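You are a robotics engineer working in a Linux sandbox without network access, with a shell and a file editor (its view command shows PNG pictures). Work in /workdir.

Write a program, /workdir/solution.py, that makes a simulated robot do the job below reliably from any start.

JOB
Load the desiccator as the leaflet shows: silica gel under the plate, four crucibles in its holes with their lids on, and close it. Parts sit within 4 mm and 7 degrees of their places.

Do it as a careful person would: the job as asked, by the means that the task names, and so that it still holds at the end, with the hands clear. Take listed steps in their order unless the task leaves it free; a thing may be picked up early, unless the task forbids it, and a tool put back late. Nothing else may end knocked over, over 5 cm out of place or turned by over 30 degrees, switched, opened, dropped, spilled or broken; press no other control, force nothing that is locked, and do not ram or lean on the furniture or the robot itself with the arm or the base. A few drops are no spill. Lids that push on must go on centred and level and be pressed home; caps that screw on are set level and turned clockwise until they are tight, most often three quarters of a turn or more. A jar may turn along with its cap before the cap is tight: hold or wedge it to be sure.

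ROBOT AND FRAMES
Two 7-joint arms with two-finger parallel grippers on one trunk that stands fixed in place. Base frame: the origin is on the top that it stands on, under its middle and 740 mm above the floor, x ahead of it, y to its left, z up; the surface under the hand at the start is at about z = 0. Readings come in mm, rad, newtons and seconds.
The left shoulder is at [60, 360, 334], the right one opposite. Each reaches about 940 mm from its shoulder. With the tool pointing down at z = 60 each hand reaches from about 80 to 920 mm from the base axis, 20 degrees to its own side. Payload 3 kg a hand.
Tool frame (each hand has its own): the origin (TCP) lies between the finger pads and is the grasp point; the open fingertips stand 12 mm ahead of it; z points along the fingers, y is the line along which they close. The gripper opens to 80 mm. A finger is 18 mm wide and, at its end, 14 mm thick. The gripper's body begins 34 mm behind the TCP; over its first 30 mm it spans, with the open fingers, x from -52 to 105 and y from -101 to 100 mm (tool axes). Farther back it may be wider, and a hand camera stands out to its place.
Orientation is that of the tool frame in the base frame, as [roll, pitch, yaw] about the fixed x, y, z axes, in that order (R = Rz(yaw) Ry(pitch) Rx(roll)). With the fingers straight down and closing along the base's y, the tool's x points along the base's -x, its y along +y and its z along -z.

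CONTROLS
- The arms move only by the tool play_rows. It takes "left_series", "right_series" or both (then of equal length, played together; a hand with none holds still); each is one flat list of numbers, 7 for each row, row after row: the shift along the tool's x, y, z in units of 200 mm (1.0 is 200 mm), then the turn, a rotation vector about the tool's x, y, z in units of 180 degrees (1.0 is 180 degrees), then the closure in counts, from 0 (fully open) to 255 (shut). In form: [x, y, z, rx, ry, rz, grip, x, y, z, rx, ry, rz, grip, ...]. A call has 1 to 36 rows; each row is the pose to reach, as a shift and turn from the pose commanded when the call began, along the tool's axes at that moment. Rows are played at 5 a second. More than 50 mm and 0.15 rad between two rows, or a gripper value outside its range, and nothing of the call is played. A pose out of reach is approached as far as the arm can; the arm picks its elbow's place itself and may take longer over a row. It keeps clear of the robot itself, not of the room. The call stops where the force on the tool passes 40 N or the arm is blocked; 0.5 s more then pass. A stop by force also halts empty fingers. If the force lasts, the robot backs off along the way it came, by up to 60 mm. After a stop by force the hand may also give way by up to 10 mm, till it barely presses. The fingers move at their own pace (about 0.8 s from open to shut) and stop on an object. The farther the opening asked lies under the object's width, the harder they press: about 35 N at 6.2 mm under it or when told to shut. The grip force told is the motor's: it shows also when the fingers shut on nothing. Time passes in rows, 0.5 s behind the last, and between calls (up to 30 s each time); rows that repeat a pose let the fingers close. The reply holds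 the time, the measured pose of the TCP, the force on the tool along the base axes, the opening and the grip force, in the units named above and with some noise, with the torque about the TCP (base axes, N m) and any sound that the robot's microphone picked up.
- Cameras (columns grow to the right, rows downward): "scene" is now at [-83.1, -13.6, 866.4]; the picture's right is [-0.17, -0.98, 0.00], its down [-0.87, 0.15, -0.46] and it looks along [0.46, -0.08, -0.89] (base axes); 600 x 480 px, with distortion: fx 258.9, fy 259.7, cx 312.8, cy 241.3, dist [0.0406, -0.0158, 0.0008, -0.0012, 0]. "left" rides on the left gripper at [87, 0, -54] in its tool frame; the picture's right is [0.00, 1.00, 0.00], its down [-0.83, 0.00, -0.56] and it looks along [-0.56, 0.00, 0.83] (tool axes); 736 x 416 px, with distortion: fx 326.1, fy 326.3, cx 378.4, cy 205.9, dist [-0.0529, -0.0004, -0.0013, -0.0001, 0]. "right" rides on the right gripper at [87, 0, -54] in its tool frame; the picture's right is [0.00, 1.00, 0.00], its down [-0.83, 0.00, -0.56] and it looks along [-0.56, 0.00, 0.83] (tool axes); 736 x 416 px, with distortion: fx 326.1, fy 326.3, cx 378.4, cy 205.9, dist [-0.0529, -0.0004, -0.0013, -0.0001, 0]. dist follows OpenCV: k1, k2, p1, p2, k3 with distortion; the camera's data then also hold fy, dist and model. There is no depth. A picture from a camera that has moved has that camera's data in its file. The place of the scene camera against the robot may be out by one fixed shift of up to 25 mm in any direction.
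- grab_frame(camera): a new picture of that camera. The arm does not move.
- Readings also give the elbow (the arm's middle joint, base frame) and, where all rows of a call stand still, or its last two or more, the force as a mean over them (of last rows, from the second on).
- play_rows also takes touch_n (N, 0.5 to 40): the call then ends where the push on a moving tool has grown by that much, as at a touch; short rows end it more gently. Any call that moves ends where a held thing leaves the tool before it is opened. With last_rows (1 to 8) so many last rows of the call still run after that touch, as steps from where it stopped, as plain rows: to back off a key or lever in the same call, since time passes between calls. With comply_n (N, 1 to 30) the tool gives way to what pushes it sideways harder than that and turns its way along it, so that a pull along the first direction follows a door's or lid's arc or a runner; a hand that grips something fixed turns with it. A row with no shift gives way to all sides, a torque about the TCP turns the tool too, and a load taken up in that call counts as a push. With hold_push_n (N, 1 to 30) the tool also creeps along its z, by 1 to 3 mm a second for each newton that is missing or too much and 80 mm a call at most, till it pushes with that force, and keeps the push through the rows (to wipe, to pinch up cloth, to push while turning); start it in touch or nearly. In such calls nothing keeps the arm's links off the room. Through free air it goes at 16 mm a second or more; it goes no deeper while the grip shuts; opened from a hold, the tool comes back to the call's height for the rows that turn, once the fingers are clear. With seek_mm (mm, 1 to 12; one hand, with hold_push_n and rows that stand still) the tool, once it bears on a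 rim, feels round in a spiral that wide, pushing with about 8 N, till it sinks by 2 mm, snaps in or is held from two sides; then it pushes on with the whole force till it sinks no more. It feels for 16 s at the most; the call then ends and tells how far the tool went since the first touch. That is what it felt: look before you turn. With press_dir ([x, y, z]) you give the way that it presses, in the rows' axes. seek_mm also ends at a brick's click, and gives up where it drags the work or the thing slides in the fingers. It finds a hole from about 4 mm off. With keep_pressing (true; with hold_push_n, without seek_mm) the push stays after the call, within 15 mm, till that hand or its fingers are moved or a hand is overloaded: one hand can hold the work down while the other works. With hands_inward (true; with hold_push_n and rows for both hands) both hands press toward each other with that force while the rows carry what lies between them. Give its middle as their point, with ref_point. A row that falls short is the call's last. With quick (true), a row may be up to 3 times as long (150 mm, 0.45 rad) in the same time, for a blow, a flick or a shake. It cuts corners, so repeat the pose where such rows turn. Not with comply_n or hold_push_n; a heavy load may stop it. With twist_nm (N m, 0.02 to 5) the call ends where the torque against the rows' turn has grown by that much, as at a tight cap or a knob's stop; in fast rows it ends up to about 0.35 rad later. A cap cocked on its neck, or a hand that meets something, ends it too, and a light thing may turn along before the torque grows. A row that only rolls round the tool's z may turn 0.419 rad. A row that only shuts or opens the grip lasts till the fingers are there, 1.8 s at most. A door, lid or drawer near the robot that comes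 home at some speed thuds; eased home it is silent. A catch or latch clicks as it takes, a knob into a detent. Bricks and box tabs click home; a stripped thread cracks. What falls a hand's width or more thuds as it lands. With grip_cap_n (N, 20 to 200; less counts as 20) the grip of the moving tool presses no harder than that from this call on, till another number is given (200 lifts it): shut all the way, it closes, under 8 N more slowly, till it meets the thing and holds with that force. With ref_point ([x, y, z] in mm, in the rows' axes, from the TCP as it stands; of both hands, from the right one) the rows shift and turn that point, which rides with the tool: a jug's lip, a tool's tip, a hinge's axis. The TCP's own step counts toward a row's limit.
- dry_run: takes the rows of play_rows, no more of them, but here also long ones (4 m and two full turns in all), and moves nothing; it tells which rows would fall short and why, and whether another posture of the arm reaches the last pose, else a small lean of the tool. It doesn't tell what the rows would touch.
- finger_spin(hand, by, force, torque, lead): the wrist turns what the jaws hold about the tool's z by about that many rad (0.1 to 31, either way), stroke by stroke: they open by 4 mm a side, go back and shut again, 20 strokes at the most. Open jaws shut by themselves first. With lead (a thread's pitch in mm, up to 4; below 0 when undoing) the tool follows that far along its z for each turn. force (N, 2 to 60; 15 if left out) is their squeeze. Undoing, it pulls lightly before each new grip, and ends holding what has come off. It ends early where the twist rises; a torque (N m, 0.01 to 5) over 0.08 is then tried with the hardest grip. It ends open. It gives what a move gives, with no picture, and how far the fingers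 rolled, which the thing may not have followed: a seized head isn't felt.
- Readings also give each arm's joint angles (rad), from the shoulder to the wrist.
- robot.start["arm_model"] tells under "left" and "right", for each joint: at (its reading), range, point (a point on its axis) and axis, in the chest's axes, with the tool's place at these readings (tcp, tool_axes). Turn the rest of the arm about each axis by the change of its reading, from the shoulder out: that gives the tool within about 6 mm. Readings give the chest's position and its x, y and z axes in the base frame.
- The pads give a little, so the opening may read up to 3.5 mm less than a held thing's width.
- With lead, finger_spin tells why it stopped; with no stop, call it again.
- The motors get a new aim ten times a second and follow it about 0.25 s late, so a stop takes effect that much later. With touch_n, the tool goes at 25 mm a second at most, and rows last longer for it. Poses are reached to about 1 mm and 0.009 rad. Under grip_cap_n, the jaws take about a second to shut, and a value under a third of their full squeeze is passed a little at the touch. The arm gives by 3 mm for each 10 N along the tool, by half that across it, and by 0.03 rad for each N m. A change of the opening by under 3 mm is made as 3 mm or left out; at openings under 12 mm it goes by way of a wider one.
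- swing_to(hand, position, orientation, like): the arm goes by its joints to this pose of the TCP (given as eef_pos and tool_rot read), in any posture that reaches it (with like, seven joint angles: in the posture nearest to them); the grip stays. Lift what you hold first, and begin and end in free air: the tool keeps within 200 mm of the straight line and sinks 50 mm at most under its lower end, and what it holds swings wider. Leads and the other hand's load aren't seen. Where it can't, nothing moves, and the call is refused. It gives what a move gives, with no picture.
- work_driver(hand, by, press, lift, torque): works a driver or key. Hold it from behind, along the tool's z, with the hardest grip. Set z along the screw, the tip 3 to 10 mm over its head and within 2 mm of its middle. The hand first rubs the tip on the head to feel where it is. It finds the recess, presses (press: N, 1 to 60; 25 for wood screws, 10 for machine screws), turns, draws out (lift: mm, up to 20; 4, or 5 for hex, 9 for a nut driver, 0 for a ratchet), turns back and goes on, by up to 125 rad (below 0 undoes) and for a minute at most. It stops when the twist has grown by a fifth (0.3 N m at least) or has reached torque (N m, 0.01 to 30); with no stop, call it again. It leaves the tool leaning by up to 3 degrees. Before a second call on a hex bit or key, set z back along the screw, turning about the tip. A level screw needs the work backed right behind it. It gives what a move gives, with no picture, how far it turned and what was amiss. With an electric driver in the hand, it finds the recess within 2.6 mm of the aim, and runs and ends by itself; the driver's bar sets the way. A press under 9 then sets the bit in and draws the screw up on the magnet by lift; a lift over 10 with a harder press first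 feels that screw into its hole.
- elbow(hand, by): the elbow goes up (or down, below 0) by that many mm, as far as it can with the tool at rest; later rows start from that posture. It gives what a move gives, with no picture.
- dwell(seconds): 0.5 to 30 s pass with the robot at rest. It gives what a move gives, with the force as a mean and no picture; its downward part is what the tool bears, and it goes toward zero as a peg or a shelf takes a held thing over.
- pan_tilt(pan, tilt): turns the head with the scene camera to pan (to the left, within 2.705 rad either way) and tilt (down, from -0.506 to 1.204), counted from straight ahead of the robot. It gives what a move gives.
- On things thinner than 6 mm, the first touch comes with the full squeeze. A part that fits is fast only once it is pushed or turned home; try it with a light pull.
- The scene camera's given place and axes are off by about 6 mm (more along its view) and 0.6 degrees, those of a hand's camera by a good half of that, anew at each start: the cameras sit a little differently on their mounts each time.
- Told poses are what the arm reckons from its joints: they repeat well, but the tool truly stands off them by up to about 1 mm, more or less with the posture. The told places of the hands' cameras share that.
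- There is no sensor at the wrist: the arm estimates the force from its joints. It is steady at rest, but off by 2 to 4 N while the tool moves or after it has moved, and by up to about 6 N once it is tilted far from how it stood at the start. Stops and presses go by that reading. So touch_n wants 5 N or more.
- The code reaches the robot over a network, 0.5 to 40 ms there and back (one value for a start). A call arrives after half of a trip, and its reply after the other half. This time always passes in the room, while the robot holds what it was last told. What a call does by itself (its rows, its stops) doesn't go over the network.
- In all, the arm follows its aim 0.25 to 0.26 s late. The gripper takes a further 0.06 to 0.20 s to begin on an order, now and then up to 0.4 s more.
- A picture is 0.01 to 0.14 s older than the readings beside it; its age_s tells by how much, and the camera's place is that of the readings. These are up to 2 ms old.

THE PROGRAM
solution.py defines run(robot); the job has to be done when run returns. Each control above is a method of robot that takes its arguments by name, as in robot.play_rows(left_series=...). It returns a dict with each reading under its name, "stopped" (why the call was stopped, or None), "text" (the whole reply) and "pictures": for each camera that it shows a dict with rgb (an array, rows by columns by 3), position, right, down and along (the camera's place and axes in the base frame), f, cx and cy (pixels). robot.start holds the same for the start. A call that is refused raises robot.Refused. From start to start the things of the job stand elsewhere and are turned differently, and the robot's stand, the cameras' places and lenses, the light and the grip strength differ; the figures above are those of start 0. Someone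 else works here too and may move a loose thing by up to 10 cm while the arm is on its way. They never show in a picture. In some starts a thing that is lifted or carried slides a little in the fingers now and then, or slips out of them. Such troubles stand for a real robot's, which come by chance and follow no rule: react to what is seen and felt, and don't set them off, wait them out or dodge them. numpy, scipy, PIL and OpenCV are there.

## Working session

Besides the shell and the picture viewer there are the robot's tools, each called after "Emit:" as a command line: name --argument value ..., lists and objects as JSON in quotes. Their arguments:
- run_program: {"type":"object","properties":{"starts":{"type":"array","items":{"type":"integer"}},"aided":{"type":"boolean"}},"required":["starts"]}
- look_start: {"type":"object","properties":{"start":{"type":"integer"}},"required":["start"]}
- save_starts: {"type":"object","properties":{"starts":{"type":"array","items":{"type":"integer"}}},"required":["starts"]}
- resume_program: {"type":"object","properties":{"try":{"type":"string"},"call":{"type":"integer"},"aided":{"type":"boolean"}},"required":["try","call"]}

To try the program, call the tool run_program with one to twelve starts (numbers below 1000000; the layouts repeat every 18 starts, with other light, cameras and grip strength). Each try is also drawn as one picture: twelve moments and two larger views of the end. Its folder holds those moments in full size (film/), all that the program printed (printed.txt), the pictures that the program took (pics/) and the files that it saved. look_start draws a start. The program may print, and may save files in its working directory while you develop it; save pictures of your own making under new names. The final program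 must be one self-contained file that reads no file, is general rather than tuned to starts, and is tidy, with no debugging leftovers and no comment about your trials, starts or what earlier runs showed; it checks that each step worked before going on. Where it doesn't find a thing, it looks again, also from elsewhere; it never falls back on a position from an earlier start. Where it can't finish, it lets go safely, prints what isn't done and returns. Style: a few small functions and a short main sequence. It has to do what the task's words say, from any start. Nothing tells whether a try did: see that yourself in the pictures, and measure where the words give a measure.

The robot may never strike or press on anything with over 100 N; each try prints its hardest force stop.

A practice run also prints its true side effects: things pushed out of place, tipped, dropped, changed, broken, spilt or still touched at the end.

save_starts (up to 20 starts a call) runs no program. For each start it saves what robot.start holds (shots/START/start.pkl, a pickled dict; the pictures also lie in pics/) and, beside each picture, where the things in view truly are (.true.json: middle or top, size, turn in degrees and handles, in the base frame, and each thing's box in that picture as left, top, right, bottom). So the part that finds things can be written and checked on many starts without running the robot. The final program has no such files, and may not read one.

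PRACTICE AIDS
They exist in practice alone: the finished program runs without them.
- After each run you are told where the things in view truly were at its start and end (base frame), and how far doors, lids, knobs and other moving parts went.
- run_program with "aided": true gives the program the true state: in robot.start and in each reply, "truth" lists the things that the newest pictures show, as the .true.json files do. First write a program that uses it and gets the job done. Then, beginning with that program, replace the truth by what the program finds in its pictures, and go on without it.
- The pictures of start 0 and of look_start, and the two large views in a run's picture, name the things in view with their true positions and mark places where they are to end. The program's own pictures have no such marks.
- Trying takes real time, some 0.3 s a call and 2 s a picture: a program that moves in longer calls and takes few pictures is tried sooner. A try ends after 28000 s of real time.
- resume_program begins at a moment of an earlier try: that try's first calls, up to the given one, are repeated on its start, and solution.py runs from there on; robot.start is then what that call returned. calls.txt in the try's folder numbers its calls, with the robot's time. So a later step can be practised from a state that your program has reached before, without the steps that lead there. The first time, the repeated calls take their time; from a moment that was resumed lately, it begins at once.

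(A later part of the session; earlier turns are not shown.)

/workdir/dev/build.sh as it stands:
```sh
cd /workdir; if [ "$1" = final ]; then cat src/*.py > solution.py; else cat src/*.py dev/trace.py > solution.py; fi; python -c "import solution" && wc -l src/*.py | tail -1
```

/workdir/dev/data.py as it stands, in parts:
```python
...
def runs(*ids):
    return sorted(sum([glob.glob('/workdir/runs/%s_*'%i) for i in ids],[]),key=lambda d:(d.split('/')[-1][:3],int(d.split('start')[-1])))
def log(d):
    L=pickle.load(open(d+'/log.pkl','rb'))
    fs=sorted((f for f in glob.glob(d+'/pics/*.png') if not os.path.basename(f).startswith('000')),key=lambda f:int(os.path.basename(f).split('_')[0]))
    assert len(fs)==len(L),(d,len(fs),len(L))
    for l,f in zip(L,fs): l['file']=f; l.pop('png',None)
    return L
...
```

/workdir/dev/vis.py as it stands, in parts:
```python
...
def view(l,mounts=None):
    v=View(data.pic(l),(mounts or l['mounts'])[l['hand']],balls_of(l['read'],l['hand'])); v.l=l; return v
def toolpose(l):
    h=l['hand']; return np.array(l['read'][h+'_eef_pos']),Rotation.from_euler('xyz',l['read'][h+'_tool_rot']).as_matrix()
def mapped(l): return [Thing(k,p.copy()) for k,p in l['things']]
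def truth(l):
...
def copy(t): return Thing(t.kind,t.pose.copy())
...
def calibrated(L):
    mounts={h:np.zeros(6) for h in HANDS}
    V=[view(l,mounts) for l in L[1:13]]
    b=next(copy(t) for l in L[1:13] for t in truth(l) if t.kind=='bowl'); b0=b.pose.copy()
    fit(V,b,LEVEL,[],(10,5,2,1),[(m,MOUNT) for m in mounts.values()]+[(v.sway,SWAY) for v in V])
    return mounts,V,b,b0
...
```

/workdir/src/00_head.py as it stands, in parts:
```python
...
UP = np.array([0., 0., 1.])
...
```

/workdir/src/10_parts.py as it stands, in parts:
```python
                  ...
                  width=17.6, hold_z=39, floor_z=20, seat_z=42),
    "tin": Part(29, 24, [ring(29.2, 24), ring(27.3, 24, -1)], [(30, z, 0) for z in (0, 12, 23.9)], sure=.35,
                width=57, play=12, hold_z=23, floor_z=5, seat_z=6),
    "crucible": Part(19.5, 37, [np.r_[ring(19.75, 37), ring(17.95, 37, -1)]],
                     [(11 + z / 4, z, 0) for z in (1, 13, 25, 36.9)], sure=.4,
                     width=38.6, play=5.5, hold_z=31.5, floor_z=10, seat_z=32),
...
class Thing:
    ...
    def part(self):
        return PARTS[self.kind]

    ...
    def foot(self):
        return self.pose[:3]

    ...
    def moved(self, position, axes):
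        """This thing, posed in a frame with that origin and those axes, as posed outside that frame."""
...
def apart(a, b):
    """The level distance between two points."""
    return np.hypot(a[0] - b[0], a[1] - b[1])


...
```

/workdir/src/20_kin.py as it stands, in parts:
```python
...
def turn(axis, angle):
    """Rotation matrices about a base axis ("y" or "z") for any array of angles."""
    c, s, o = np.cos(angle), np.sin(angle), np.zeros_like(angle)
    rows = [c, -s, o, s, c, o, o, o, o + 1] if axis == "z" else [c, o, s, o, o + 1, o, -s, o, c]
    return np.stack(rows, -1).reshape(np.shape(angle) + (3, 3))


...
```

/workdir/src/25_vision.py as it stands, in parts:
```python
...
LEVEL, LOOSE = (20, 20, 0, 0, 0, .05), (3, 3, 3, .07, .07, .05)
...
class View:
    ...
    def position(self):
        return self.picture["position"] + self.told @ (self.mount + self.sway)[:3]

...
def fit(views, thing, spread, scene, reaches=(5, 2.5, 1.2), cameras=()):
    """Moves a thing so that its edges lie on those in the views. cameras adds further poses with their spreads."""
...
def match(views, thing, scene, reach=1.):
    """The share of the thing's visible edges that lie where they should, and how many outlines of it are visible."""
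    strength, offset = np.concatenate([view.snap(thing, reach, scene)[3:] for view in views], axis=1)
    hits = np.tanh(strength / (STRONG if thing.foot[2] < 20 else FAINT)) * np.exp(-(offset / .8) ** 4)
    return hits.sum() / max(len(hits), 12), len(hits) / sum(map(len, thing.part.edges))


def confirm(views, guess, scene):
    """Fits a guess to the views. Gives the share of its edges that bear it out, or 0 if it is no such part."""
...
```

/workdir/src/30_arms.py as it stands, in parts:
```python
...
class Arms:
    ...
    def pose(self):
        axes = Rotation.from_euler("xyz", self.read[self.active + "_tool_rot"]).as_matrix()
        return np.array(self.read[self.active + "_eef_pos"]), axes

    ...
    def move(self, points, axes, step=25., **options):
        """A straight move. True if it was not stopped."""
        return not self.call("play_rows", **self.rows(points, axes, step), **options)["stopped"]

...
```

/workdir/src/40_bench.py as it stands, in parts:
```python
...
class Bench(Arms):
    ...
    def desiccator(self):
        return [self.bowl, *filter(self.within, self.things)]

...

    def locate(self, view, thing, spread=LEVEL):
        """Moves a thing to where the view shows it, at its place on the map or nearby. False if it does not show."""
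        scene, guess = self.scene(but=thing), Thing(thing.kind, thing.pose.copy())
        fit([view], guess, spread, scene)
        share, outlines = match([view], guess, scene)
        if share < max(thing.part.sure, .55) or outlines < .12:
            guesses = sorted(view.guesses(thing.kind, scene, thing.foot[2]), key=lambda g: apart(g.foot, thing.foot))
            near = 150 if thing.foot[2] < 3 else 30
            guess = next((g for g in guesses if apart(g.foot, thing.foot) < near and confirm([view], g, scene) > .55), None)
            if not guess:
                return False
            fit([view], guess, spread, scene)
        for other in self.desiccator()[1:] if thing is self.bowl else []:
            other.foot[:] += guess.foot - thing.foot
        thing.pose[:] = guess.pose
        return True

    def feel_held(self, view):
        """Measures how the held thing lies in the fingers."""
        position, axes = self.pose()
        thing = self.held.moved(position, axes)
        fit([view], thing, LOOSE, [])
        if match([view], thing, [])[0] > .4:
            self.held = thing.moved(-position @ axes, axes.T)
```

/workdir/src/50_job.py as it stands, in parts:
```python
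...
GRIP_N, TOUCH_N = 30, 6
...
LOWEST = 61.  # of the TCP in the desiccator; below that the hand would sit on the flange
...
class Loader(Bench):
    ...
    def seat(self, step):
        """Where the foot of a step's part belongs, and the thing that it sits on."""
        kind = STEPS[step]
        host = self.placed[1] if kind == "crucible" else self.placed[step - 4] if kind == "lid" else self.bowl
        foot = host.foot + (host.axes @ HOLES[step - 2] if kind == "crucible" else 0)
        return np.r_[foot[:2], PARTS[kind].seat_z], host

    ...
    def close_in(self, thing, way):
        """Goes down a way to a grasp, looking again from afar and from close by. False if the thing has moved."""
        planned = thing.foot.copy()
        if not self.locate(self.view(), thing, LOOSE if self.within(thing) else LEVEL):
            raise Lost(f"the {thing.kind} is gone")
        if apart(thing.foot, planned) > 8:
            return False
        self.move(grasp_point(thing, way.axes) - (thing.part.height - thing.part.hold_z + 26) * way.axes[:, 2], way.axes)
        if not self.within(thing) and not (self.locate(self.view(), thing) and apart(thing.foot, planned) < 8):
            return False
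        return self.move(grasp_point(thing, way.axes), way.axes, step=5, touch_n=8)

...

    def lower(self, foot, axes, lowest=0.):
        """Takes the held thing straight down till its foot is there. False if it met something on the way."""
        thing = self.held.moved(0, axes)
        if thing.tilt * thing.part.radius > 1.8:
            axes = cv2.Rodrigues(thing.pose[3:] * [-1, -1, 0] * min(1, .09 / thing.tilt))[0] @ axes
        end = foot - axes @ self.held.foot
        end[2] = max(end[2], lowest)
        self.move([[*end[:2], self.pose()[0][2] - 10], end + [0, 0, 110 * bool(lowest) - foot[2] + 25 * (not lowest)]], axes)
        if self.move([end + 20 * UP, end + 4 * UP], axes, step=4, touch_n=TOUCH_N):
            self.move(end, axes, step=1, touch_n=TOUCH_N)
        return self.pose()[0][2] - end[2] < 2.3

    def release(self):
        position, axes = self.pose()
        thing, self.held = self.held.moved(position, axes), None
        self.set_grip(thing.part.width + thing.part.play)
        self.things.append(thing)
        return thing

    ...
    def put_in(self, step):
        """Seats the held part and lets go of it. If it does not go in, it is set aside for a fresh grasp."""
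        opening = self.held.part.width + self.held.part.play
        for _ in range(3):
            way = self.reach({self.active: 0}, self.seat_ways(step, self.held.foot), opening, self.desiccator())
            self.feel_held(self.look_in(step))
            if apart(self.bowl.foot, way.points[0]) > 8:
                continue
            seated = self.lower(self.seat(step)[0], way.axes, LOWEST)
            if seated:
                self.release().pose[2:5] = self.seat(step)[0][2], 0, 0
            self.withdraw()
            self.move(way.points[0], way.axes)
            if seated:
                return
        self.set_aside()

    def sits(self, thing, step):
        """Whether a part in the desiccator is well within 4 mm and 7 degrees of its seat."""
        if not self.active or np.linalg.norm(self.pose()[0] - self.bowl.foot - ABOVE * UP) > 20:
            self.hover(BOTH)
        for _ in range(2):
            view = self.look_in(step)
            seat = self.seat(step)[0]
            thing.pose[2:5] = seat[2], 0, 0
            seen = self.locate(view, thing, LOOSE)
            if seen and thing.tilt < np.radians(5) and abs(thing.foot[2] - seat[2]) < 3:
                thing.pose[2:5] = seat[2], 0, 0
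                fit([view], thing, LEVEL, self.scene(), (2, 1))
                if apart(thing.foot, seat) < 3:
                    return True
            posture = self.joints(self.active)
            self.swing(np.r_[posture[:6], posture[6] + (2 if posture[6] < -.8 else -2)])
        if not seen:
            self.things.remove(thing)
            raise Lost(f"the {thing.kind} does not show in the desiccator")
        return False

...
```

Emit:
run_program --starts '[0,1]' --aided true

```text
start 0: the program ran to its end; ended at 796 s after 569 calls; force stops 0; side effects: none; picture: runs/018_start0/film.png
truly, at the start (base frame, mm): glass desiccator middle [354.0, -130.0, 46.0], turned 90.0 degrees; silica gel tin middle [500.0, -183.0, 12.0], turned -169.0 degrees; porcelain plate middle [409.0, 69.0, 24.0], turned 16.0 degrees; crucible middle [465.0, 332.0, 19.0], turned -85.0 degrees; crucible lid middle [98.0, -243.0, 12.0], turned -106.0 degrees; crucible middle [182.0, -22.0, 19.0], turned 146.0 degrees; crucible lid middle [181.0, -153.0, 12.0], turned 132.0 degrees; crucible middle [696.0, 93.0, 19.0], turned -38.0 degrees; crucible lid middle [417.0, -547.0, 12.0], turned 61.0 degrees; crucible middle [390.0, 217.0, 19.0], turned 111.0 degrees; desiccator lid middle [401.0, -343.0, 38.0], turned 82.0 degrees; leaflet middle [694.0, -199.0, 133.0], turned -93.0 degrees
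truly, at the end (base frame, mm): glass desiccator middle [344.0, -123.0, 46.0], turned 94.0 degrees; silica gel tin middle [346.0, -123.0, 18.0], turned -35.0 degrees; porcelain plate middle [343.0, -122.0, 66.0], turned 49.0 degrees; crucible middle [347.0, -169.0, 50.0], turned -154.0 degrees; crucible lid middle [98.0, -243.0, 12.0], turned -106.0 degrees; crucible middle [297.0, -125.0, 50.0], turned -169.0 degrees; crucible lid middle [181.0, -153.0, 12.0], turned 132.0 degrees; crucible middle [390.0, -119.0, 51.0], turned -109.0 degrees; crucible lid middle [417.0, -547.0, 12.0], turned 61.0 degrees; crucible middle [340.0, -75.0, 50.0], turned 161.0 degrees; desiccator lid middle [401.0, -343.0, 38.0], turned 82.0 degrees
Stopped: the crucible would not go into its place. Not in place: crucible, lid, lid, lid, lid, cover

start 1: the program ran to its end; ended at 1319 s after 857 calls; force stops 0; side effects: none; picture: runs/018_start1/film.png
truly, at the start (base frame, mm): glass desiccator middle [367.0, -38.0, 46.0], turned 97.0 degrees; silica gel tin middle [150.0, 70.0, 12.0], turned 70.0 degrees; porcelain plate middle [463.0, 192.0, 24.0], turned 123.0 degrees; crucible middle [188.0, 157.0, 19.0], turned 2.0 degrees; crucible lid middle [178.0, -99.0, 12.0], turned -138.0 degrees; crucible middle [272.0, 312.0, 19.0], turned -144.0 degrees; crucible lid middle [304.0, -482.0, 12.0], turned -14.0 degrees; crucible middle [481.0, 349.0, 19.0], turned 78.0 degrees; crucible lid middle [198.0, -270.0, 12.0], turned 66.0 degrees; crucible middle [459.0, 417.0, 19.0], turned -11.0 degrees; crucible lid middle [322.0, -263.0, 12.0], turned -85.0 degrees; desiccator lid middle [455.0, -265.0, 38.0], turned 90.0 degrees; leaflet middle [695.0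, -118.0, 133.0], turned -86.0 degrees; bottle cap middle [925.0, -492.0, 197.0], turned -102.0 degrees; reagent bottle middle [925.0, -492.0, 139.0], turned -102.0 degrees
truly, at the end (base frame, mm): glass desiccator middle [367.0, -38.0, 46.0], turned 97.0 degrees; porcelain plate middle [366.0, -37.0, 66.0], turned 126.0 degrees; crucible middle [374.0, 9.0, 50.0], turned 178.0 degrees; crucible lid middle [178.0, -99.0, 12.0], turned -138.0 degrees; crucible middle [320.0, -29.0, 50.0], turned 43.0 degrees; crucible lid middle [304.0, -482.0, 12.0], turned -14.0 degrees; crucible middle [412.0, -45.0, 51.0], turned 87.0 degrees; crucible lid middle [198.0, -270.0, 12.0], turned 66.0 degrees; crucible middle [358.0, -83.0, 51.0], turned 142.0 degrees; crucible lid middle [322.0, -263.0, 12.0], turned -85.0 degrees; desiccator lid middle [455.0, -265.0, 38.0], turned 90.0 degrees
Stopped: the crucible would not go into its place. Not in place: crucible, lid, lid, lid, lid, cover
```

```bash
cd /workdir; cat runs/018_start0/out.txt | cut -c1-200; cat runs/018_start1/out.txt | cut -c1-200
```

```text
mounts [-3.3 -2.4  3.1  0.2  0.3 -0.3] [ 0.9  0.4  3.6 -0.1 -0.1 -0.3]
survey t60 12 [ 601.3 -193.1    6.2] bo(354,-129) co(402,-342) pl(409,69) ti(501,-182) cr(464,332) cr(389,217) cr(181,-21) cr(696,93) li(205,-535) li(418,-545) li(181,-152) li(98,-243)
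pick tin [ 499.6 -182.3    0. ] l lean -30 w56.5 t101
   lower tin dz 0.6  held [-12.5  -0.1  22.8] [29.6  1. ] (array([-1.1,  0.5, -0.8]), 0)
pick tin [600.  239.6   0. ] l lean 0 w56.9 t130
   lower tin dz 28.6  held [-0.1 -0.2 26.1] [-0.1 -0.5] (array([ 0.3, -0.6,  0.2]), 0)
   sits 0 tin [-0.1  1.   0. ] tilt 0 true [0. 1.] 0 pic 18
!! Lost a part slipped out of the fingers load/fetch/pick:plate/call [409.1  69.2 123.4] t156 pic 20 call 98
survey t187 12 [ 601.6 -193.1    6.2] bo(353,-130) co(402,-342) pl(410,68) cr(464,332) cr(389,216) cr(181,-21) cr(696,93) li(205,-536) li(181,-152) li(419,-545) li(98,-243)
pick plate [411.2  69.7   0. ] r lean -1 w17.7 t228
   lower plate dz 0.6  held [ 0.2 -1.  42.2] [ 0.7 -0.1] (array([0.1, 0. , 0. ]), 0)
   sits 1 plate [ 0.4 -0.3  0. ] tilt 0 true [ 1. -1.] 0 pic 30
pick crucible [392.  218.2   0. ] r lean -0 w38.0 t251
   lower crucible dz 0.1  held [-0.1  1.  33.5] [ 1.9 -1.4] (array([1.3, 0. , 0.5]), 1)
   sits 2 crucible [-0.3  0.2  0. ] tilt 0 true [0.1 0. ] 1 pic 34
pick crucible [181.3 -20.9   0. ] l lean -0 w38.5 t286
   lower crucible dz 0.5  held [-3.1 -0.  34.2] [3.4 0.5] (array([-2. ,  0.4, -0.1]), 1)
   sits 3 crucible [-0.1 -0.3  0. ] tilt 0 true [-0.  -0.1] 0 pic 38
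pick crucible [465.  332.2   0. ] l lean -0 w38.4 t317
   lower crucible dz 0.1 touch held [ 1.  -0.6 34.6] [0.1 1.5] (array([-0.1, -0. , -0.1]), 1)
   sits 4 crucible [-0.2  0.2  0. ] tilt 0 true [ 0.2 -0. ] 2 pic 42
pick crucible [695.9  93.1   0. ] l lean -0 w37.8 t347
   lower crucible dz 0.3  held [-0.7 -1.7 34.7] [1.2 2.9] (array([-0.3,  0.1,  0.7]), 3)
   sits 5 crucible [0.3 2.9 0. ] tilt 0 true [0.2 3. ] 3 pic 46
!! no sits 2 crucible [-5.6  0.3  0. ] tilt 0 true [-5.6  0.3] 0 pic 48
pick crucible [350.  -82.1  32.7] l lean -0 w38.5 t383
!! miss lower crucible dz 16.3 touch held [-0.  -0.3 38.4] [0.8 0.3] (array([ 0.6, -0.2,  0.5]), 0)
!! miss lower crucible dz 16.5 touch held [-0.4 -0.5 38.3] [1.1 0.2] (array([-0.2, -0.1,  0.4]), 0)
!! miss lower crucible dz 16.6 touch held [-0.4 -0.2 38.1] [ 1.  -0.1] (array([-0.8,  0. ,  1.2]), 1)
   lower crucible dz 0.3  held [ 0.2  0.6 38. ] [-0.1 -0.6] (array([-0.2,  0.1, -0.2]), 1)
pick crucible [440.1  80.    0. ] l lean -0 w38.0 t434
   lower crucible dz 0.6  held [ 1.1 -0.3 33.9] [0.7 1.2] (array([ 1.4,  0.5, -0.2]), 0)
!! no sits 2 crucible [-7.7 -0.1  0. ] tilt 0 true [-8.   0.5] 0 pic 58
!! close_in crucible [347.  -81.1  32.5] touch pic 59
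!! close_in crucible [347.  -80.9  32.7] touch pic 60
pick crucible [346.9 -81.   32.7] l lean -0 w37.5 t481
!! miss lower crucible dz 16.6 touch held [ 0.9 -0.4 38.1] [1.2 1. ] (array([1.2, 0.3, 0.1]), 0)
!! miss lower crucible dz 16.6 touch held [ 1.3 -0.8 38. ] [1.  0.9] (array([ 1.3,  0.4, -0.1]), 0)
!! miss lower crucible dz 16.3 touch held [ 0.4 -0.2 38.5] [0.7 0.1] (array([0.1, 0.4, 0.7]), 0)
   lower crucible dz 0.4  held [ 0.9  0.5 38. ] [-0.2 -0.3] (array([0.5, 0.4, 0.5]), 1)
pick crucible [439.9  80.5   0. ] l lean -0 w38.6 t532
!! miss lower crucible dz 16.6 touch held [-1.  -0.2 34.6] [1.  0.1] (array([ 0.9, -0.4,  0.4]), 0)
!! miss lower crucible dz 17.4 touch held [ 1.1 -0.5 34.1] [0.5 0.9] (array([ 2. ,  0.2, -0.2]), 0)
!! miss lower crucible dz 17.1 touch held [ 1.4 -0.3 34.1] [-0.2  0.7] (array([ 1.7,  0.8, -0. ]), 1)
   lower crucible dz 0.2 touch held [-0.1  0.9 34.3] [-0.4 -1.1] (array([ 0.5, -0.5, -0.1]), 1)
pick crucible [440.2  80.2   0. ] l lean -0 w38.6 t586
!! miss lower crucible dz 17.1 touch held [ 0.  -0.5 34. ] [1.  0.7] (array([ 1.1,  0.3, -0.5]), 0)
!! miss lower crucible dz 16.6 touch held [ 0.4 -0.  34.6] [0.8 0.6] (array([1.8, 0.4, 0.6]), 0)
   lower crucible dz 0.8  held [ 0.6 -0.2 34.1] [0.9 0.6] (array([ 1.2,  0.6, -0.5]), 1)
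!! no sits 2 crucible [-7.3 -0.5  0. ] tilt 0 true [-7.4  0.3] 1 pic 78
!! close_in crucible [343.5 -79.9  32.3] touch pic 79
!! close_in crucible [343.6 -79.4  32.6] touch pic 80
pick crucible [343.7 -79.5  32.6] l lean 0 w38.7 t652
!! miss lower crucible dz 17.0 touch held [ 1.7 -0.4 36.2] [0.5 0.7] (array([1. , 0.7, 0.1]), 0)
!! miss lower crucible dz 17.1 touch held [ 2.2 -0.4 35.8] [0.7 1. ] (array([1.4, 1. , 0.2]), 0)
   lower crucible dz 0.5  held [ 1.5 -0.3 36. ] [0.4 0.2] (array([ 1.2, -0.1,  0.5]), 0)
!! no sits 2 crucible [-7.3 -0.5  0. ] tilt 0 true [-6.8  0.2] 0 pic 86
pick crucible [342.4 -78.6  32.7] l lean -0 w38.4 t702
!! miss lower crucible dz 17.5 touch held [ 2.  -0.6 36.6] [0.2 0.4] (array([ 1.2,  0. , -0.2]), 0)
!! miss lower crucible dz 17.0 touch held [ 1.4 -0.1 37. ] [0.4 0.4] (array([ 0.6, -0. ,  0.2]), 0)
   lower crucible dz -0.1  held [ 0.6 -0.3 37.3] [0.7 0.1] (array([-0.2,  0.6,  0.2]), 0)
!! no sits 2 crucible [-6.4 -0.5  0. ] tilt 0 true [-7.4  0.1] 0 pic 92
!! close_in crucible [340.1 -76.6  32.4] touch pic 93
!! close_in crucible [340.2 -76.4  32.5] touch pic 94
!! close_in crucible [340.  -76.3  32.7] touch pic 95
pick crucible [339.9 -76.2  32.6] l lean -1 w38.6 t771
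!! miss lower crucible dz 16.5 touch held [ 0.5 -0.4 37.6] [1.1 0.2] (array([0.5, 0.2, 0. ]), 0)
   lower crucible dz 0.5  held [ 0.8 -0.6 37.8] [0.2 0.2] (array([0.1, 0.5, 0.3]), 1)
!! Stuck the crucible would not go into its place load [ 344.6 -123.1  234.7] t794 pic 98 call 568
END placed 5 t796 real 823 cpu 73 {'play_rows': 468, 'swing_to': 211, 'dry_run': 7, 'pic': 65} pics 99
mounts [-0.1 -1.5  1.8 -0.3 -0.  -0.4] [ 5.1 -2.3 -2.  -0.1  0.1  0.1]
survey t133 12 [ 599.6 -122.8    0.1] bo(366,-37) co(454,-263) pl(461,192) ti(148,70) cr(458,417) cr(479,349) cr(271,311) cr(188,157) li(321,-262) li(303,-481) li(176,-98) li(197,-269)
pick tin [149.4  71.1   0. ] r lean 0 w56.6 t175
   lower tin dz 29.2  held [ 0.7 -1.2 25.9] [ 0.6 -0.4] (array([-0.1, -0.5, -0.4]), 0)
   sits 0 tin [-1. -0.  0.] tilt 0 true [ 0. -1.] 0 pic 23
pick plate [462.6 193.    0. ] r lean -0 w17.4 t204
   lower plate dz 0.2  held [-0.  -1.5 42.2] [0.4 0. ] (array([-0.2, -0.5,  0. ]), 0)
   sits 1 plate [-0.1 -0.   0. ] tilt 0 true [ 0. -1.] 0 pic 27
!! close_in crucible [216.3 109.1   0. ] None pic 29
!! close_in crucible [220.5 102.2   0. ] None pic 30
pick crucible [220.2 100.8   0. ] r lean -0 w37.7 t236
   lower crucible dz 0.1 touch held [ 0.1  0.  34.4] [1.  0.1] (array([ 0.1, -0.9,  0.2]), 0)
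   sits 2 crucible [ 0.1 -0.1  0. ] tilt 0 true [-0.4 -0.1] 0 pic 34
pick crucible [271.4 312.8   0. ] r lean -0 w38.4 t268
   lower crucible dz -0.1  held [-1.3  2.4 34.9] [ 2.7 -1.5] (array([-1.2,  1. ,  0.4]), 1)
   sits 3 crucible [-0.1 -0.7  0. ] tilt 0 true [0.2 0.2] 1 pic 38
pick crucible [458.6 416.6   0. ] l lean -0 w37.7 t300
   lower crucible dz 0.8  held [-0.3 -0.4 34.3] [0.9 0.4] (array([ 0.3,  0. , -0.3]), 0)
   sits 4 crucible [-0.2  0.5  0. ] tilt 0 true [0.1 0.3] 1 pic 42
pick crucible [480.6 348.5   0. ] l lean -0 w37.7 t330
   lower crucible dz 0.5  held [-0.6 -0.2 35.4] [2.  0.9] (array([-1.2,  0.2,  1. ]), 0)
!! no sits 5 crucible [-1.1 -6.6  0. ] tilt 0 true [-1.  -6.2] 0 pic 47
!! close_in crucible [412.3 -46.2  33.1] touch pic 48
pick crucible [412.4 -46.1  33.2] r lean 0 w37.5 t381
!! miss lower crucible dz 18.0 touch held [ 1.2  0.7 36.7] [ 1.  -2.4] (array([ 2.4, -0.3, -0.5]), 3)
   lower crucible dz 1.4  held [ 1.   0.9 36.4] [ 1.1 -2.4] (array([ 1.8,  0.2, -0.5]), 3)
   sits 5 crucible [0.  0.5 0. ] tilt 0 true [-0.5 -0.8] 3 pic 52
!! no sits 2 crucible [ 6.7 -1.1  0. ] tilt 0 true [ 7.1 -1. ] 0 pic 54
!! close_in crucible [373.1  10.3  33. ] touch pic 55
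!! close_in crucible [373.3  10.4  33. ] touch pic 56
!! close_in crucible [373.2  10.7  33.2] touch pic 57
!! close_in crucible [373.2  10.4  32.9] touch pic 58
!! close_in crucible [373.3  10.2  32.8] touch pic 59
!! Lost the crucible could not be grasped load/pick:crucible [374.1  10.4 187.6] t448 pic 59 call 308
survey t477 12 [ 599.4 -122.7    0.1] bo(366,-37) co(454,-263) li(176,-97) li(303,-480) li(197,-269) li(321,-262)
!! no sits 2 crucible [ 6.9 -1.1  0. ] tilt 0 true [7.4 0. ] 0 pic 67
!! close_in crucible [373.   10.1  32.5] touch pic 68
!! close_in crucible [373.3  10.1  33. ] touch pic 69
!! close_in crucible [373.5  10.3  33.1] touch pic 70
!! close_in crucible [373.3  10.8  33.2] touch pic 71
!! close_in crucible [373.   10.5  32.7] touch pic 72
!! Lost the crucible could not be grasped load/pick:crucible [374.2  11.2 187.7] t563 pic 72 call 382
survey t592 12 [ 599.7 -123.3    0.1] bo(366,-37) co(454,-263) li(176,-97) li(303,-480) li(197,-268) li(321,-261)
!! no sits 2 crucible [ 7.  -1.1  0. ] tilt 0 true [7.5 0. ] 0 pic 80
!! close_in crucible [373.2  10.   32.5] touch pic 81
!! close_in crucible [373.4  10.5  33. ] touch pic 82
!! close_in crucible [373.4  10.4  32.8] touch pic 83
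!! close_in crucible [373.4  10.8  33.1] touch pic 84
!! close_in crucible [373.6  10.2  33.2] touch pic 85
!! Lost the crucible could not be grasped load/pick:crucible [374.2  11.  187.8] t677 pic 85 call 456
survey t707 12 [ 599.5 -123.1    0.1] bo(366,-37) co(454,-263) li(303,-480) li(177,-97) li(321,-261) li(197,-268)
!! no sits 2 crucible [ 6.7 -1.   0. ] tilt 0 true [ 7.3 -1. ] 0 pic 93
!! close_in crucible [373.3  10.3  32.7] touch pic 94
!! close_in crucible [373.5  10.6  32.7] touch pic 95
!! close_in crucible [373.7  10.8  32.8] touch pic 96
!! close_in crucible [373.7  10.6  32.9] touch pic 97
!! close_in crucible [373.4  10.5  32.6] touch pic 98
!! Lost the crucible could not be grasped load/pick:crucible [373.5  10.1 187.3] t793 pic 98 call 531
survey t822 12 [ 599.7 -122.8    0.1] bo(366,-37) co(454,-263) li(177,-98) li(303,-481) li(197,-269) li(321,-262)
!! no sits 2 crucible [ 6.7 -1.   0. ] tilt 0 true [ 6.3 -1. ] 0 pic 106
!! close_in crucible [373.7  10.5  32.8] touch pic 107
!! close_in crucible [373.6  10.9  32.9] touch pic 108
!! close_in crucible [373.6  10.7  32.7] touch pic 109
!! close_in crucible [373.8  11.   32.9] touch pic 110
!! close_in crucible [373.6  11.2  33.1] touch pic 111
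!! Lost the crucible could not be grasped load/pick:crucible [373.   10.5 187.3] t907 pic 111 call 605
survey t936 12 [ 599.9 -122.7    0.1] bo(367,-36) co(454,-263) li(303,-480) li(176,-97) li(321,-262) li(197,-269)
!! no sits 2 crucible [ 6.4 -1.1  0. ] tilt 0 true [ 6. -1.] 0 pic 119
!! close_in crucible [373.7  10.8  32.9] touch pic 120
!! close_in crucible [373.7  10.9  32.9] touch pic 121
!! close_in crucible [374.   10.7  32.8] touch pic 122
!! close_in crucible [373.9  10.7  33.2] touch pic 123
!! close_in crucible [373.8  10.9  32.9] touch pic 124
!! Lost the crucible could not be grasped load/pick:crucible [372.4  10.8 187.5] t1022 pic 124 call 680
survey t1052 12 [ 599.  -123.3    0.1] bo(367,-37) co(454,-263) li(303,-480) li(176,-97) li(197,-269) li(321,-262)
!! no sits 2 crucible [ 6.2 -1.1  0. ] tilt 0 true [ 5.9 -1. ] 0 pic 132
!! close_in crucible [373.6  10.7  32.6] touch pic 133
!! close_in crucible [373.8  11.1  32.8] touch pic 134
!! close_in crucible [373.7  11.2  33.1] touch pic 135
!! close_in crucible [373.6  11.   32.8] touch pic 136
!! close_in crucible [373.7  10.8  33. ] touch pic 137
!! Lost the crucible could not be grasped load/pick:crucible [373.5  11.1 187.1] t1138 pic 137 call 754
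survey t1167 12 [ 599.4 -122.9    0.1] bo(366,-37) co(454,-263) li(303,-480) li(176,-97) li(197,-268) li(321,-261)
!! no sits 2 crucible [ 6.1 -1.   0. ] tilt 0 true [ 5.8 -1. ] 0 pic 145
!! close_in crucible [373.7  10.8  32.7] touch pic 146
!! close_in crucible [373.6  11.   32.9] touch pic 147
!! close_in crucible [373.9  11.3  33.2] touch pic 148
!! close_in crucible [373.8  11.2  32.9] touch pic 149
!! close_in crucible [373.9  11.2  32.8] touch pic 150
!! Lost the crucible could not be grasped load/pick:crucible [373.7  11.8 187.9] t1253 pic 150 call 828
survey t1282 12 [ 599.3 -122.9    0.1] bo(366,-37) co(454,-263) li(303,-480) li(176,-97) li(197,-268) li(321,-261)
!! Stuck the crucible would not go into its place load [520.3 299.6 400.4] t1282 pic 156 call 854
END placed 5 t1319 real 1334 cpu 412 {'play_rows': 313, 'swing_to': 503, 'dry_run': 11, 'pic': 97} pics 157
```

```bash
cd /workdir; cat > /tmp/t.py <<'EOF'
import sys,time; sys.path.insert(0,'/workdir/dev')
from vis import *
for d in runs('018'):
    L=log(d)
    for i,l in enumerate(L[:58]):
        p=[t for t in mapped(l) if t.kind=='plate' and t.foot[2]>20]; T=[t for t in truth(l) if t.kind=='plate']
        if p and T: print(i,l['tag'][5:30],'%.1f'%((np.degrees(p[0].pose[5]-T[0].pose[5])+45)%90-45),T[0].t['yaw'],end=' | ')
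    print()
EOF
python /tmp/t.py; sed -n '286,296p' runs/018_start1/calls.txt | cut -c1-260
```

```text
30 sits:plate/look_in 0.3 46.0 | 31 fetch/pick:crucible/close 0.4 46.0 | 32 fetch/pick:crucible/close 0.4 46.0 | 33 put_in/look_in 0.4 46.0 | 34 sits:crucible/look_in 0.3 46.0 | 35 fetch/pick:crucible/close 0.4 46.0 | 36 fetch/pick:crucible/close 0.4 46.0 | 37 put_in/look_in 0.4 46.0 | 38 sits:crucible/look_in 1.4 45.0 | 39 fetch/pick:crucible/close -0.1 45.0 | 40 fetch/pick:crucible/close -0.1 45.0 | 41 put_in/look_in -0.1 45.0 | 42 sits:crucible/look_in -0.2 45.0 | 43 fetch/pick:crucible/close -0.3 45.0 | 44 fetch/pick:crucible/close -0.3 45.0 | 45 put_in/look_in -0.3 45.0 | 46 sits:crucible/look_in 0.1 45.0 | 47 sits:crucible/look_in -4.9 45.0 | 48 sits:crucible/look_in -5.4 45.0 | 49 pick:crucible/close_in:cr -6.9 45.0 | 50 put_in/look_in -6.9 45.0 | 51 put_in/look_in -6.5 45.0 | 52 put_in/look_in -6.7 45.0 | 53 put_in/set_aside -7.0 45.0 | 54 fetch/pick:crucible/close -7.0 45.0 | 55 fetch/pick:crucible/close -7.0 45.0 | 56 put_in/look_in -7.0 45.0 | 57 sits:crucible/look_in -1.2 46.0 | 
27 sits:plate/look_in -0.5 124.0 | 28 fetch/pick:crucible/close -0.5 124.0 | 29 fetch/pick:crucible/close -0.5 124.0 | 30 fetch/pick:crucible/close -0.5 124.0 | 31 fetch/pick:crucible/close -0.5 124.0 | 32 fetch/pick:crucible/close -0.5 124.0 | 33 put_in/look_in -0.5 124.0 | 34 sits:crucible/look_in 0.6 123.0 | 35 fetch/pick:crucible/close 0.5 123.0 | 36 fetch/pick:crucible/close 0.5 123.0 | 37 put_in/look_in 0.5 123.0 | 38 sits:crucible/look_in -0.6 124.0 | 39 fetch/pick:crucible/close 0.2 124.0 | 40 fetch/pick:crucible/close 0.2 124.0 | 41 put_in/look_in 0.2 124.0 | 42 sits:crucible/look_in -0.5 125.0 | 43 fetch/pick:crucible/close 0.0 125.0 | 44 fetch/pick:crucible/close 0.0 125.0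 | 45 put_in/look_in 0.0 125.0 | 46 sits:crucible/look_in -0.4 125.0 | 47 sits:crucible/look_in 5.0 125.0 | 48 pick:crucible/close_in:cr 7.8 125.0 | 49 pick:crucible/close_in:cr 7.8 125.0 | 50 put_in/look_in 7.8 125.0 | 51 put_in/look_in 6.3 125.0 | 52 sits:crucible/look_in 0.4 125.0 | 53 sits:crucible/look_in 1.2 125.0 | 54 sits:crucible/look_in 4.6 125.0 | 55 pick:crucible/close_in:cr 8.9 125.0 | 56 pick:crucible/close_in:cr 8.9 125.0 | 57 pick:crucible/close_in:cr 8.9 125.0 | 
286 427.1 s play_rows
287 428.7 s play_rows
288 429.4 s swing_to
289 429.4 s dry_run
290 430.4 s play_rows
291 430.4 s grab_frame
292 431.8 s play_rows
293 433.5 s play_rows
294 435.1 s play_rows
295 435.8 s swing_to
296 435.9 s dry_run
```

```bash
cd /workdir; python dev/test_survey.py 016 2>&1 | tail
```

```text
016_start19 11 maxerr 2.5 leaflet [2.05 0.14 0.  ] -0.3 ev 1.18 evb 1.53 t 29
   missing tin [150.  70.   0.] m6 [0.37 3.79] m3 [0.32 3.8 ] guessed [0, 1, 1, 0, 1, 1] vis [0.0, 1.0, 1.0, 0.0, 0.8, 1.0] sh [np.float64(0.0), np.float64(0.3), np.float64(0.3), np.float64(0.0), np.float64(0.4), np.float64(0.3)] blue [0, 1, 1, 0, 1, 1]
016_start20 12 maxerr 1.2 leaflet [ 0.05 -0.33  0.  ] -0.7 ev 0.86 evb 1.71 t 39
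016_start29 12 maxerr 1.7 leaflet [ 1.68 -0.5   0.  ] 360.4 ev 1.08 evb 1.18 t 37
016_start30 12 maxerr 1.8 leaflet [2.43 1.14 0.  ] 359.8 ev 0.92 evb 1.51 t 37
016_start33 11 maxerr 1.0 leaflet [ 2.77 -1.95  0.  ] 0.5 ev 1.56 evb 1.27 t 25
   missing tin [101. -50.   0.] m6 [0.34 3.9 ] m3 [0.33 3.9 ] guessed [0, 1, 1, 0, 1, 1] vis [0.0, 1.0, 1.0, 0.0, 1.0, 0.9] sh [np.float64(0.0), np.float64(0.3), np.float64(0.3), np.float64(0.0), np.float64(0.4), np.float64(0.2)] blue [0, 1, 1, 0, 1, 1]
016_start35 12 maxerr 1.5 leaflet [ 2.63 -1.51  0.  ] 359.8 ev 1.18 evb 1.76 t 40
```

```bash
cd /workdir; cat > dev/shares.py <<'EOF'
import sys,time; sys.path.insert(0,'/workdir/dev')
from vis import *
from collections import defaultdict
R=defaultdict(list); F=defaultdict(list); rng=np.random.default_rng(0)
for d in runs(*sys.argv[1:]):
    L=log(d)
    if 'mounts' in L[0]: mounts=L[-1]['mounts']
    else: mounts=calibrated(L)[0]
    for l in L[13:]:
        tag=l['tag']
        if tag.startswith(('high','low')): kind=tag.split()[1]
        elif 'close_in' in tag: kind=tag.split(':')[-1]
        else: continue
        v=view(l,mounts); T=truth(l); p=toolpose(l)[0]
        c=[t for t in T if t.kind==kind and t.t['tilt']<3 and t.foot[2]<3 and apart(t.foot,p)<130]
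        if not c: continue
        t=min(c,key=lambda t:apart(t.foot,p)); sc=[x for x in T if x is not t]
        g=copy(t); fit([v],g,LEVEL,sc); R[kind].append((*match([v],g,sc),apart(g.foot,t.foot),v.position[2]))
        for _ in range(2):
            g=copy(t); a=rng.uniform(0,7); g.pose[:2]+=rng.uniform(8,45)*np.array([np.cos(a),np.sin(a)]); fit([v],g,LEVEL,sc)
            if apart(g.foot,t.foot)>3: F[kind].append(match([v],g,sc))
for k in R:
    r=np.array(R[k]); f=np.array(F[k]); f=f[f[:,1]>.12]
    print(k,len(r),'share',np.sort(r[:,0])[:6],'outl',np.sort(r[:,1])[:4],'err',np.sort(r[:,2])[-3:],'false',np.sort(f[:,0])[-5:])
EOF
python dev/shares.py 016 018 > /tmp/s1.txt & python dev/shares.py 014; wait; cat /tmp/s1.txt
```

```text
tin 28 share [0.74 0.75 0.81 0.81 0.84 0.86] outl [0.7 1.  1.  1. ] err [1.74 1.81 2.22] false [0.12 0.13 0.17 0.19 0.23]
plate 33 share [0.81 0.85 0.87 0.87 0.87 0.88] outl [0.74 0.91 0.93 0.94] err [1.98 2.39 3.49] false [0.1  0.12 0.12 0.2  0.2 ]
crucible 98 share [0.67 0.68 0.68 0.72 0.73 0.75] outl [1. 1. 1. 1.] err [2.61 2.85 4.92] false [0.17 0.18 0.22 0.22 0.27]
lid 88 share [0.89 0.89 0.91 0.92 0.92 0.93] outl [0.46 0.9  0.9  0.9 ] err [2.2  2.33 2.84] false [0.14 0.15 0.15 0.16 0.23]
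cover 12 share [0.58 0.71 0.72 0.75 0.76 0.78] outl [0.85 0.85 0.86 0.87] err [2.11 2.28 2.6 ] false [0.14 0.14 0.15 0.15 0.17]
tin 24 share [0.73 0.75 0.81 0.84 0.87 0.87] outl [0.67 0.77 1.   1.  ] err [1.34 1.5  1.71] false [0.13 0.15 0.15 0.16 0.18]
plate 18 share [0.77 0.86 0.87 0.88 0.88 0.88] outl [0.93 0.94 0.94 0.94] err [1.37 1.4  1.53] false [0.07 0.07 0.08 0.08 0.09]
crucible 71 share [0.74 0.76 0.76 0.77 0.78 0.79] outl [1. 1. 1. 1.] err [2.2  2.25 2.37] false [0.12 0.13 0.14 0.17 0.32]
lid 55 share [0.85 0.88 0.89 0.92 0.92 0.96] outl [0.9 0.9 0.9 0.9] err [1.72 1.94 4.93] false [0.09 0.1  0.1  0.11 0.14]
cover 8 share [0.75 0.76 0.78 0.79 0.79 0.81] outl [0.83 0.85 0.86 0.87] err [1.24 1.45 1.73] false [0.11 0.11 0.12 0.12 0.16]
```

```bash
cd /workdir; python - <<'EOF'
p='src/10_parts.py'; s=open(p).read()
s=s.replace("[(11 + z / 4, z, 0) for z in (1, 13, 25, 36.9)]","[(12, 1, 0), (17.5, 17, 0), (20.2, 36.9, 0)]")
s=s.replace("for z in (0, 12, 23.9)], sure=.35","for z in (0, 12, 23.9)], sure=.22")
open(p,'w').write(s)

p='src/40_bench.py'; s=open(p).read()
a=s.index("    def locate("); b=s.index("    def feel_held")
s=s[:a]+'''    def locate(self, view, thing, spread=LEVEL):
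        """Moves a thing to where the view shows it, at its place on the map or nearby. False if it does not show."""
        scene, guess = self.scene(but=thing), Thing(thing.kind, thing.pose.copy())
        fit([view], guess, spread, scene, (9, 4, 1.2) if thing.kind == "plate" else (5, 2.5, 1.2))
        share, outlines = match([view], guess, scene)
        if share < .45 or outlines < .12:
            guesses = sorted(view.guesses(thing.kind, scene, thing.foot[2]), key=lambda g: apart(g.foot, thing.foot))
            near = 150 if thing.foot[2] < 3 else 30
            guess = next((g for g in guesses if apart(g.foot, thing.foot) < near and confirm([view], g, scene) > .55), None)
            if not guess:
                return False
            guess.pose[5] -= np.round((guess.pose[5] - thing.pose[5]) / (np.pi / 2)) * np.pi / 2
            fit([view], guess, spread, scene)
        self.shift(thing, guess.pose)
        return True

    def shift(self, thing, pose):
        """Moves a thing on the map, along with what it carries."""
        if thing is self.bowl or thing is self.placed.get(1):
            spin = pose[5] - thing.pose[5]
            for rider in self.desiccator():
                if rider is not thing and (thing is self.bowl or rider.kind in ("crucible", "lid")):
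                    rider.pose[:2] = (pose[:3] + turn("z", spin) @ (rider.foot - thing.foot))[:2]
        thing.pose[:] = pose

'''+s[b:]
open(p,'w').write(s)

p='src/50_job.py'; s=open(p).read()
a=s.index("    def lower("); b=s.index("    def release")
s=s[:a]+'''    def lower(self, foot, axes):
        """Takes the held thing straight down till its foot is there. False if it met something on the way."""
        thing, inside = self.held.moved(0, axes), apart(foot, self.bowl.foot) < 80
        if thing.tilt * thing.part.radius > 1.8:
            axes = cv2.Rodrigues(thing.pose[3:] * [-1, -1, 0] * min(1, .09 / thing.tilt))[0] @ axes
        end = foot - axes @ self.held.foot
        self.move([[*end[:2], self.pose()[0][2] - 10], end + (115 - foot[2] if inside else 25) * UP], axes)
        end[2] = max(end[2], LOWEST * inside)
        if self.move(end + 4 * UP, axes, step=4, touch_n=TOUCH_N):
            self.move(end, axes, step=1, touch_n=TOUCH_N)
        return self.pose()[0][2] - end[2] < 2.3

'''+s[b:]
s=s.replace("way.axes, LOWEST)","way.axes)")
s=s.replace('''                fit([view], thing, LEVEL, self.scene(), (2, 1))
                if apart(thing.foot, seat) < 3:
''','''                fit([view], thing, LEVEL, self.scene(), (2, 1))
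                if thing.kind == "crucible":  # it can only be this low in a hole, so it shows how the plate is turned
                    x, y, _ = thing.foot - self.placed[1].foot
                    self.placed[1].pose[5] = np.arctan2(y, x) - (step - 2) * np.pi / 2
                if apart(thing.foot, self.seat(step)[0]) < 3:
''')
open(p,'w').write(s)
EOF
bash dev/build.sh; cat dev/layouts.py; cat dev/test_plan3.py | head -40
```

```text
 1009 total
import json, numpy as np
KIND={'glass desiccator':'bowl','silica gel tin':'tin','porcelain plate':'plate','crucible':'crucible','crucible lid':'lid','desiccator lid':'cover','leaflet':'leaflet'}
def layout(s):
    out=[]
    for c in ['scene','left','right']:
        for t in json.load(open(f'/workdir/shots/{s}/pics/000_{c}.true.json'))['things']:
            if t['name'] in KIND:
                e=(KIND[t['name']],tuple(t['centre'][:2]),t['yaw'])
                if e not in out: out.append(e)
    return out
import sys,pickle,time,types,itertools; sys.path[:0]=['/workdir','/workdir/dev']
import glob
src=''.join(open(f).read() for f in sorted(glob.glob('/workdir/src/[0-3]*.py')))
exec(src)
from layouts import layout
np.set_printoptions(precision=2,suppress=True,linewidth=170)
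rest=np.array([.8,0,-.85,1.62,0,1.3,0])
for s,pt in [(8,(175,-294))]:
    st=pickle.load(open(f'/workdir/shots/{s}/start.pkl','rb'))
    A=Arms(types.SimpleNamespace(start=st))
    for k,p,y in layout(s):
        if k=='leaflet':
            a=np.radians(y+90); A.leaflet=np.r_[np.array(p)-96.5*np.array([np.cos(a),np.sin(a)]),a]
        elif k in('bowl','cover'): A.things.append(Thing(k,np.array([*p,0.])))
    A.rest=dict.fromkeys(HANDS,rest)
    for h in HANDS: A.read[h+'_joint angles']=rest
    foot=np.array([*pt,0.]); res=[]
    balls=np.vstack([LINK_BALLS[-1]*[1,-1,1,1],finger_balls(28)])
    for roll,lean,dx,dz in itertools.product((0,-12,12,-24,24),range(-60,36,5),(-4,0,4),(3,7)):
        for yaw in np.arange(-180,180,5):
            axes=pointing(np.radians(yaw),np.radians(lean))@Rotation.from_euler('x',roll,degrees=True).as_matrix()
            P=foot+21*UP+axes@[dx,0,-dz]
            c=P+balls[:,:3]@axes.T
            room=(A.room_gaps(c)-balls[:,3]).min(); ko=(post_gaps(c,KEEP_OUT)-balls[:,3]).min(); low=(c[:-4,2]-balls[:-4,3]).min()
            if room<2 or ko<0 or low<0: continue
            for h in HANDS[:1]:
                q=postures(h,P,axes)
                if len(q):
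                    g=A.gaps(h,q,28); i=g.argmax()
                    res.append((g[i],h,roll,lean,yaw,dx,dz,room,ko,low,joint_room(q[i]),frames(h,q[i])[3][0][2]))
    print(s,pt)
    for roll0 in (0,12,24):
        for r in sorted([r for r in res if abs(r[2])==roll0],reverse=True)[:7]: print('   gap %.0f %s roll %d lean %d yaw %.0f dx %d dz %d room %.0f ko %.0f low %.0f jr %.2f elbow %.0f'%r)
```

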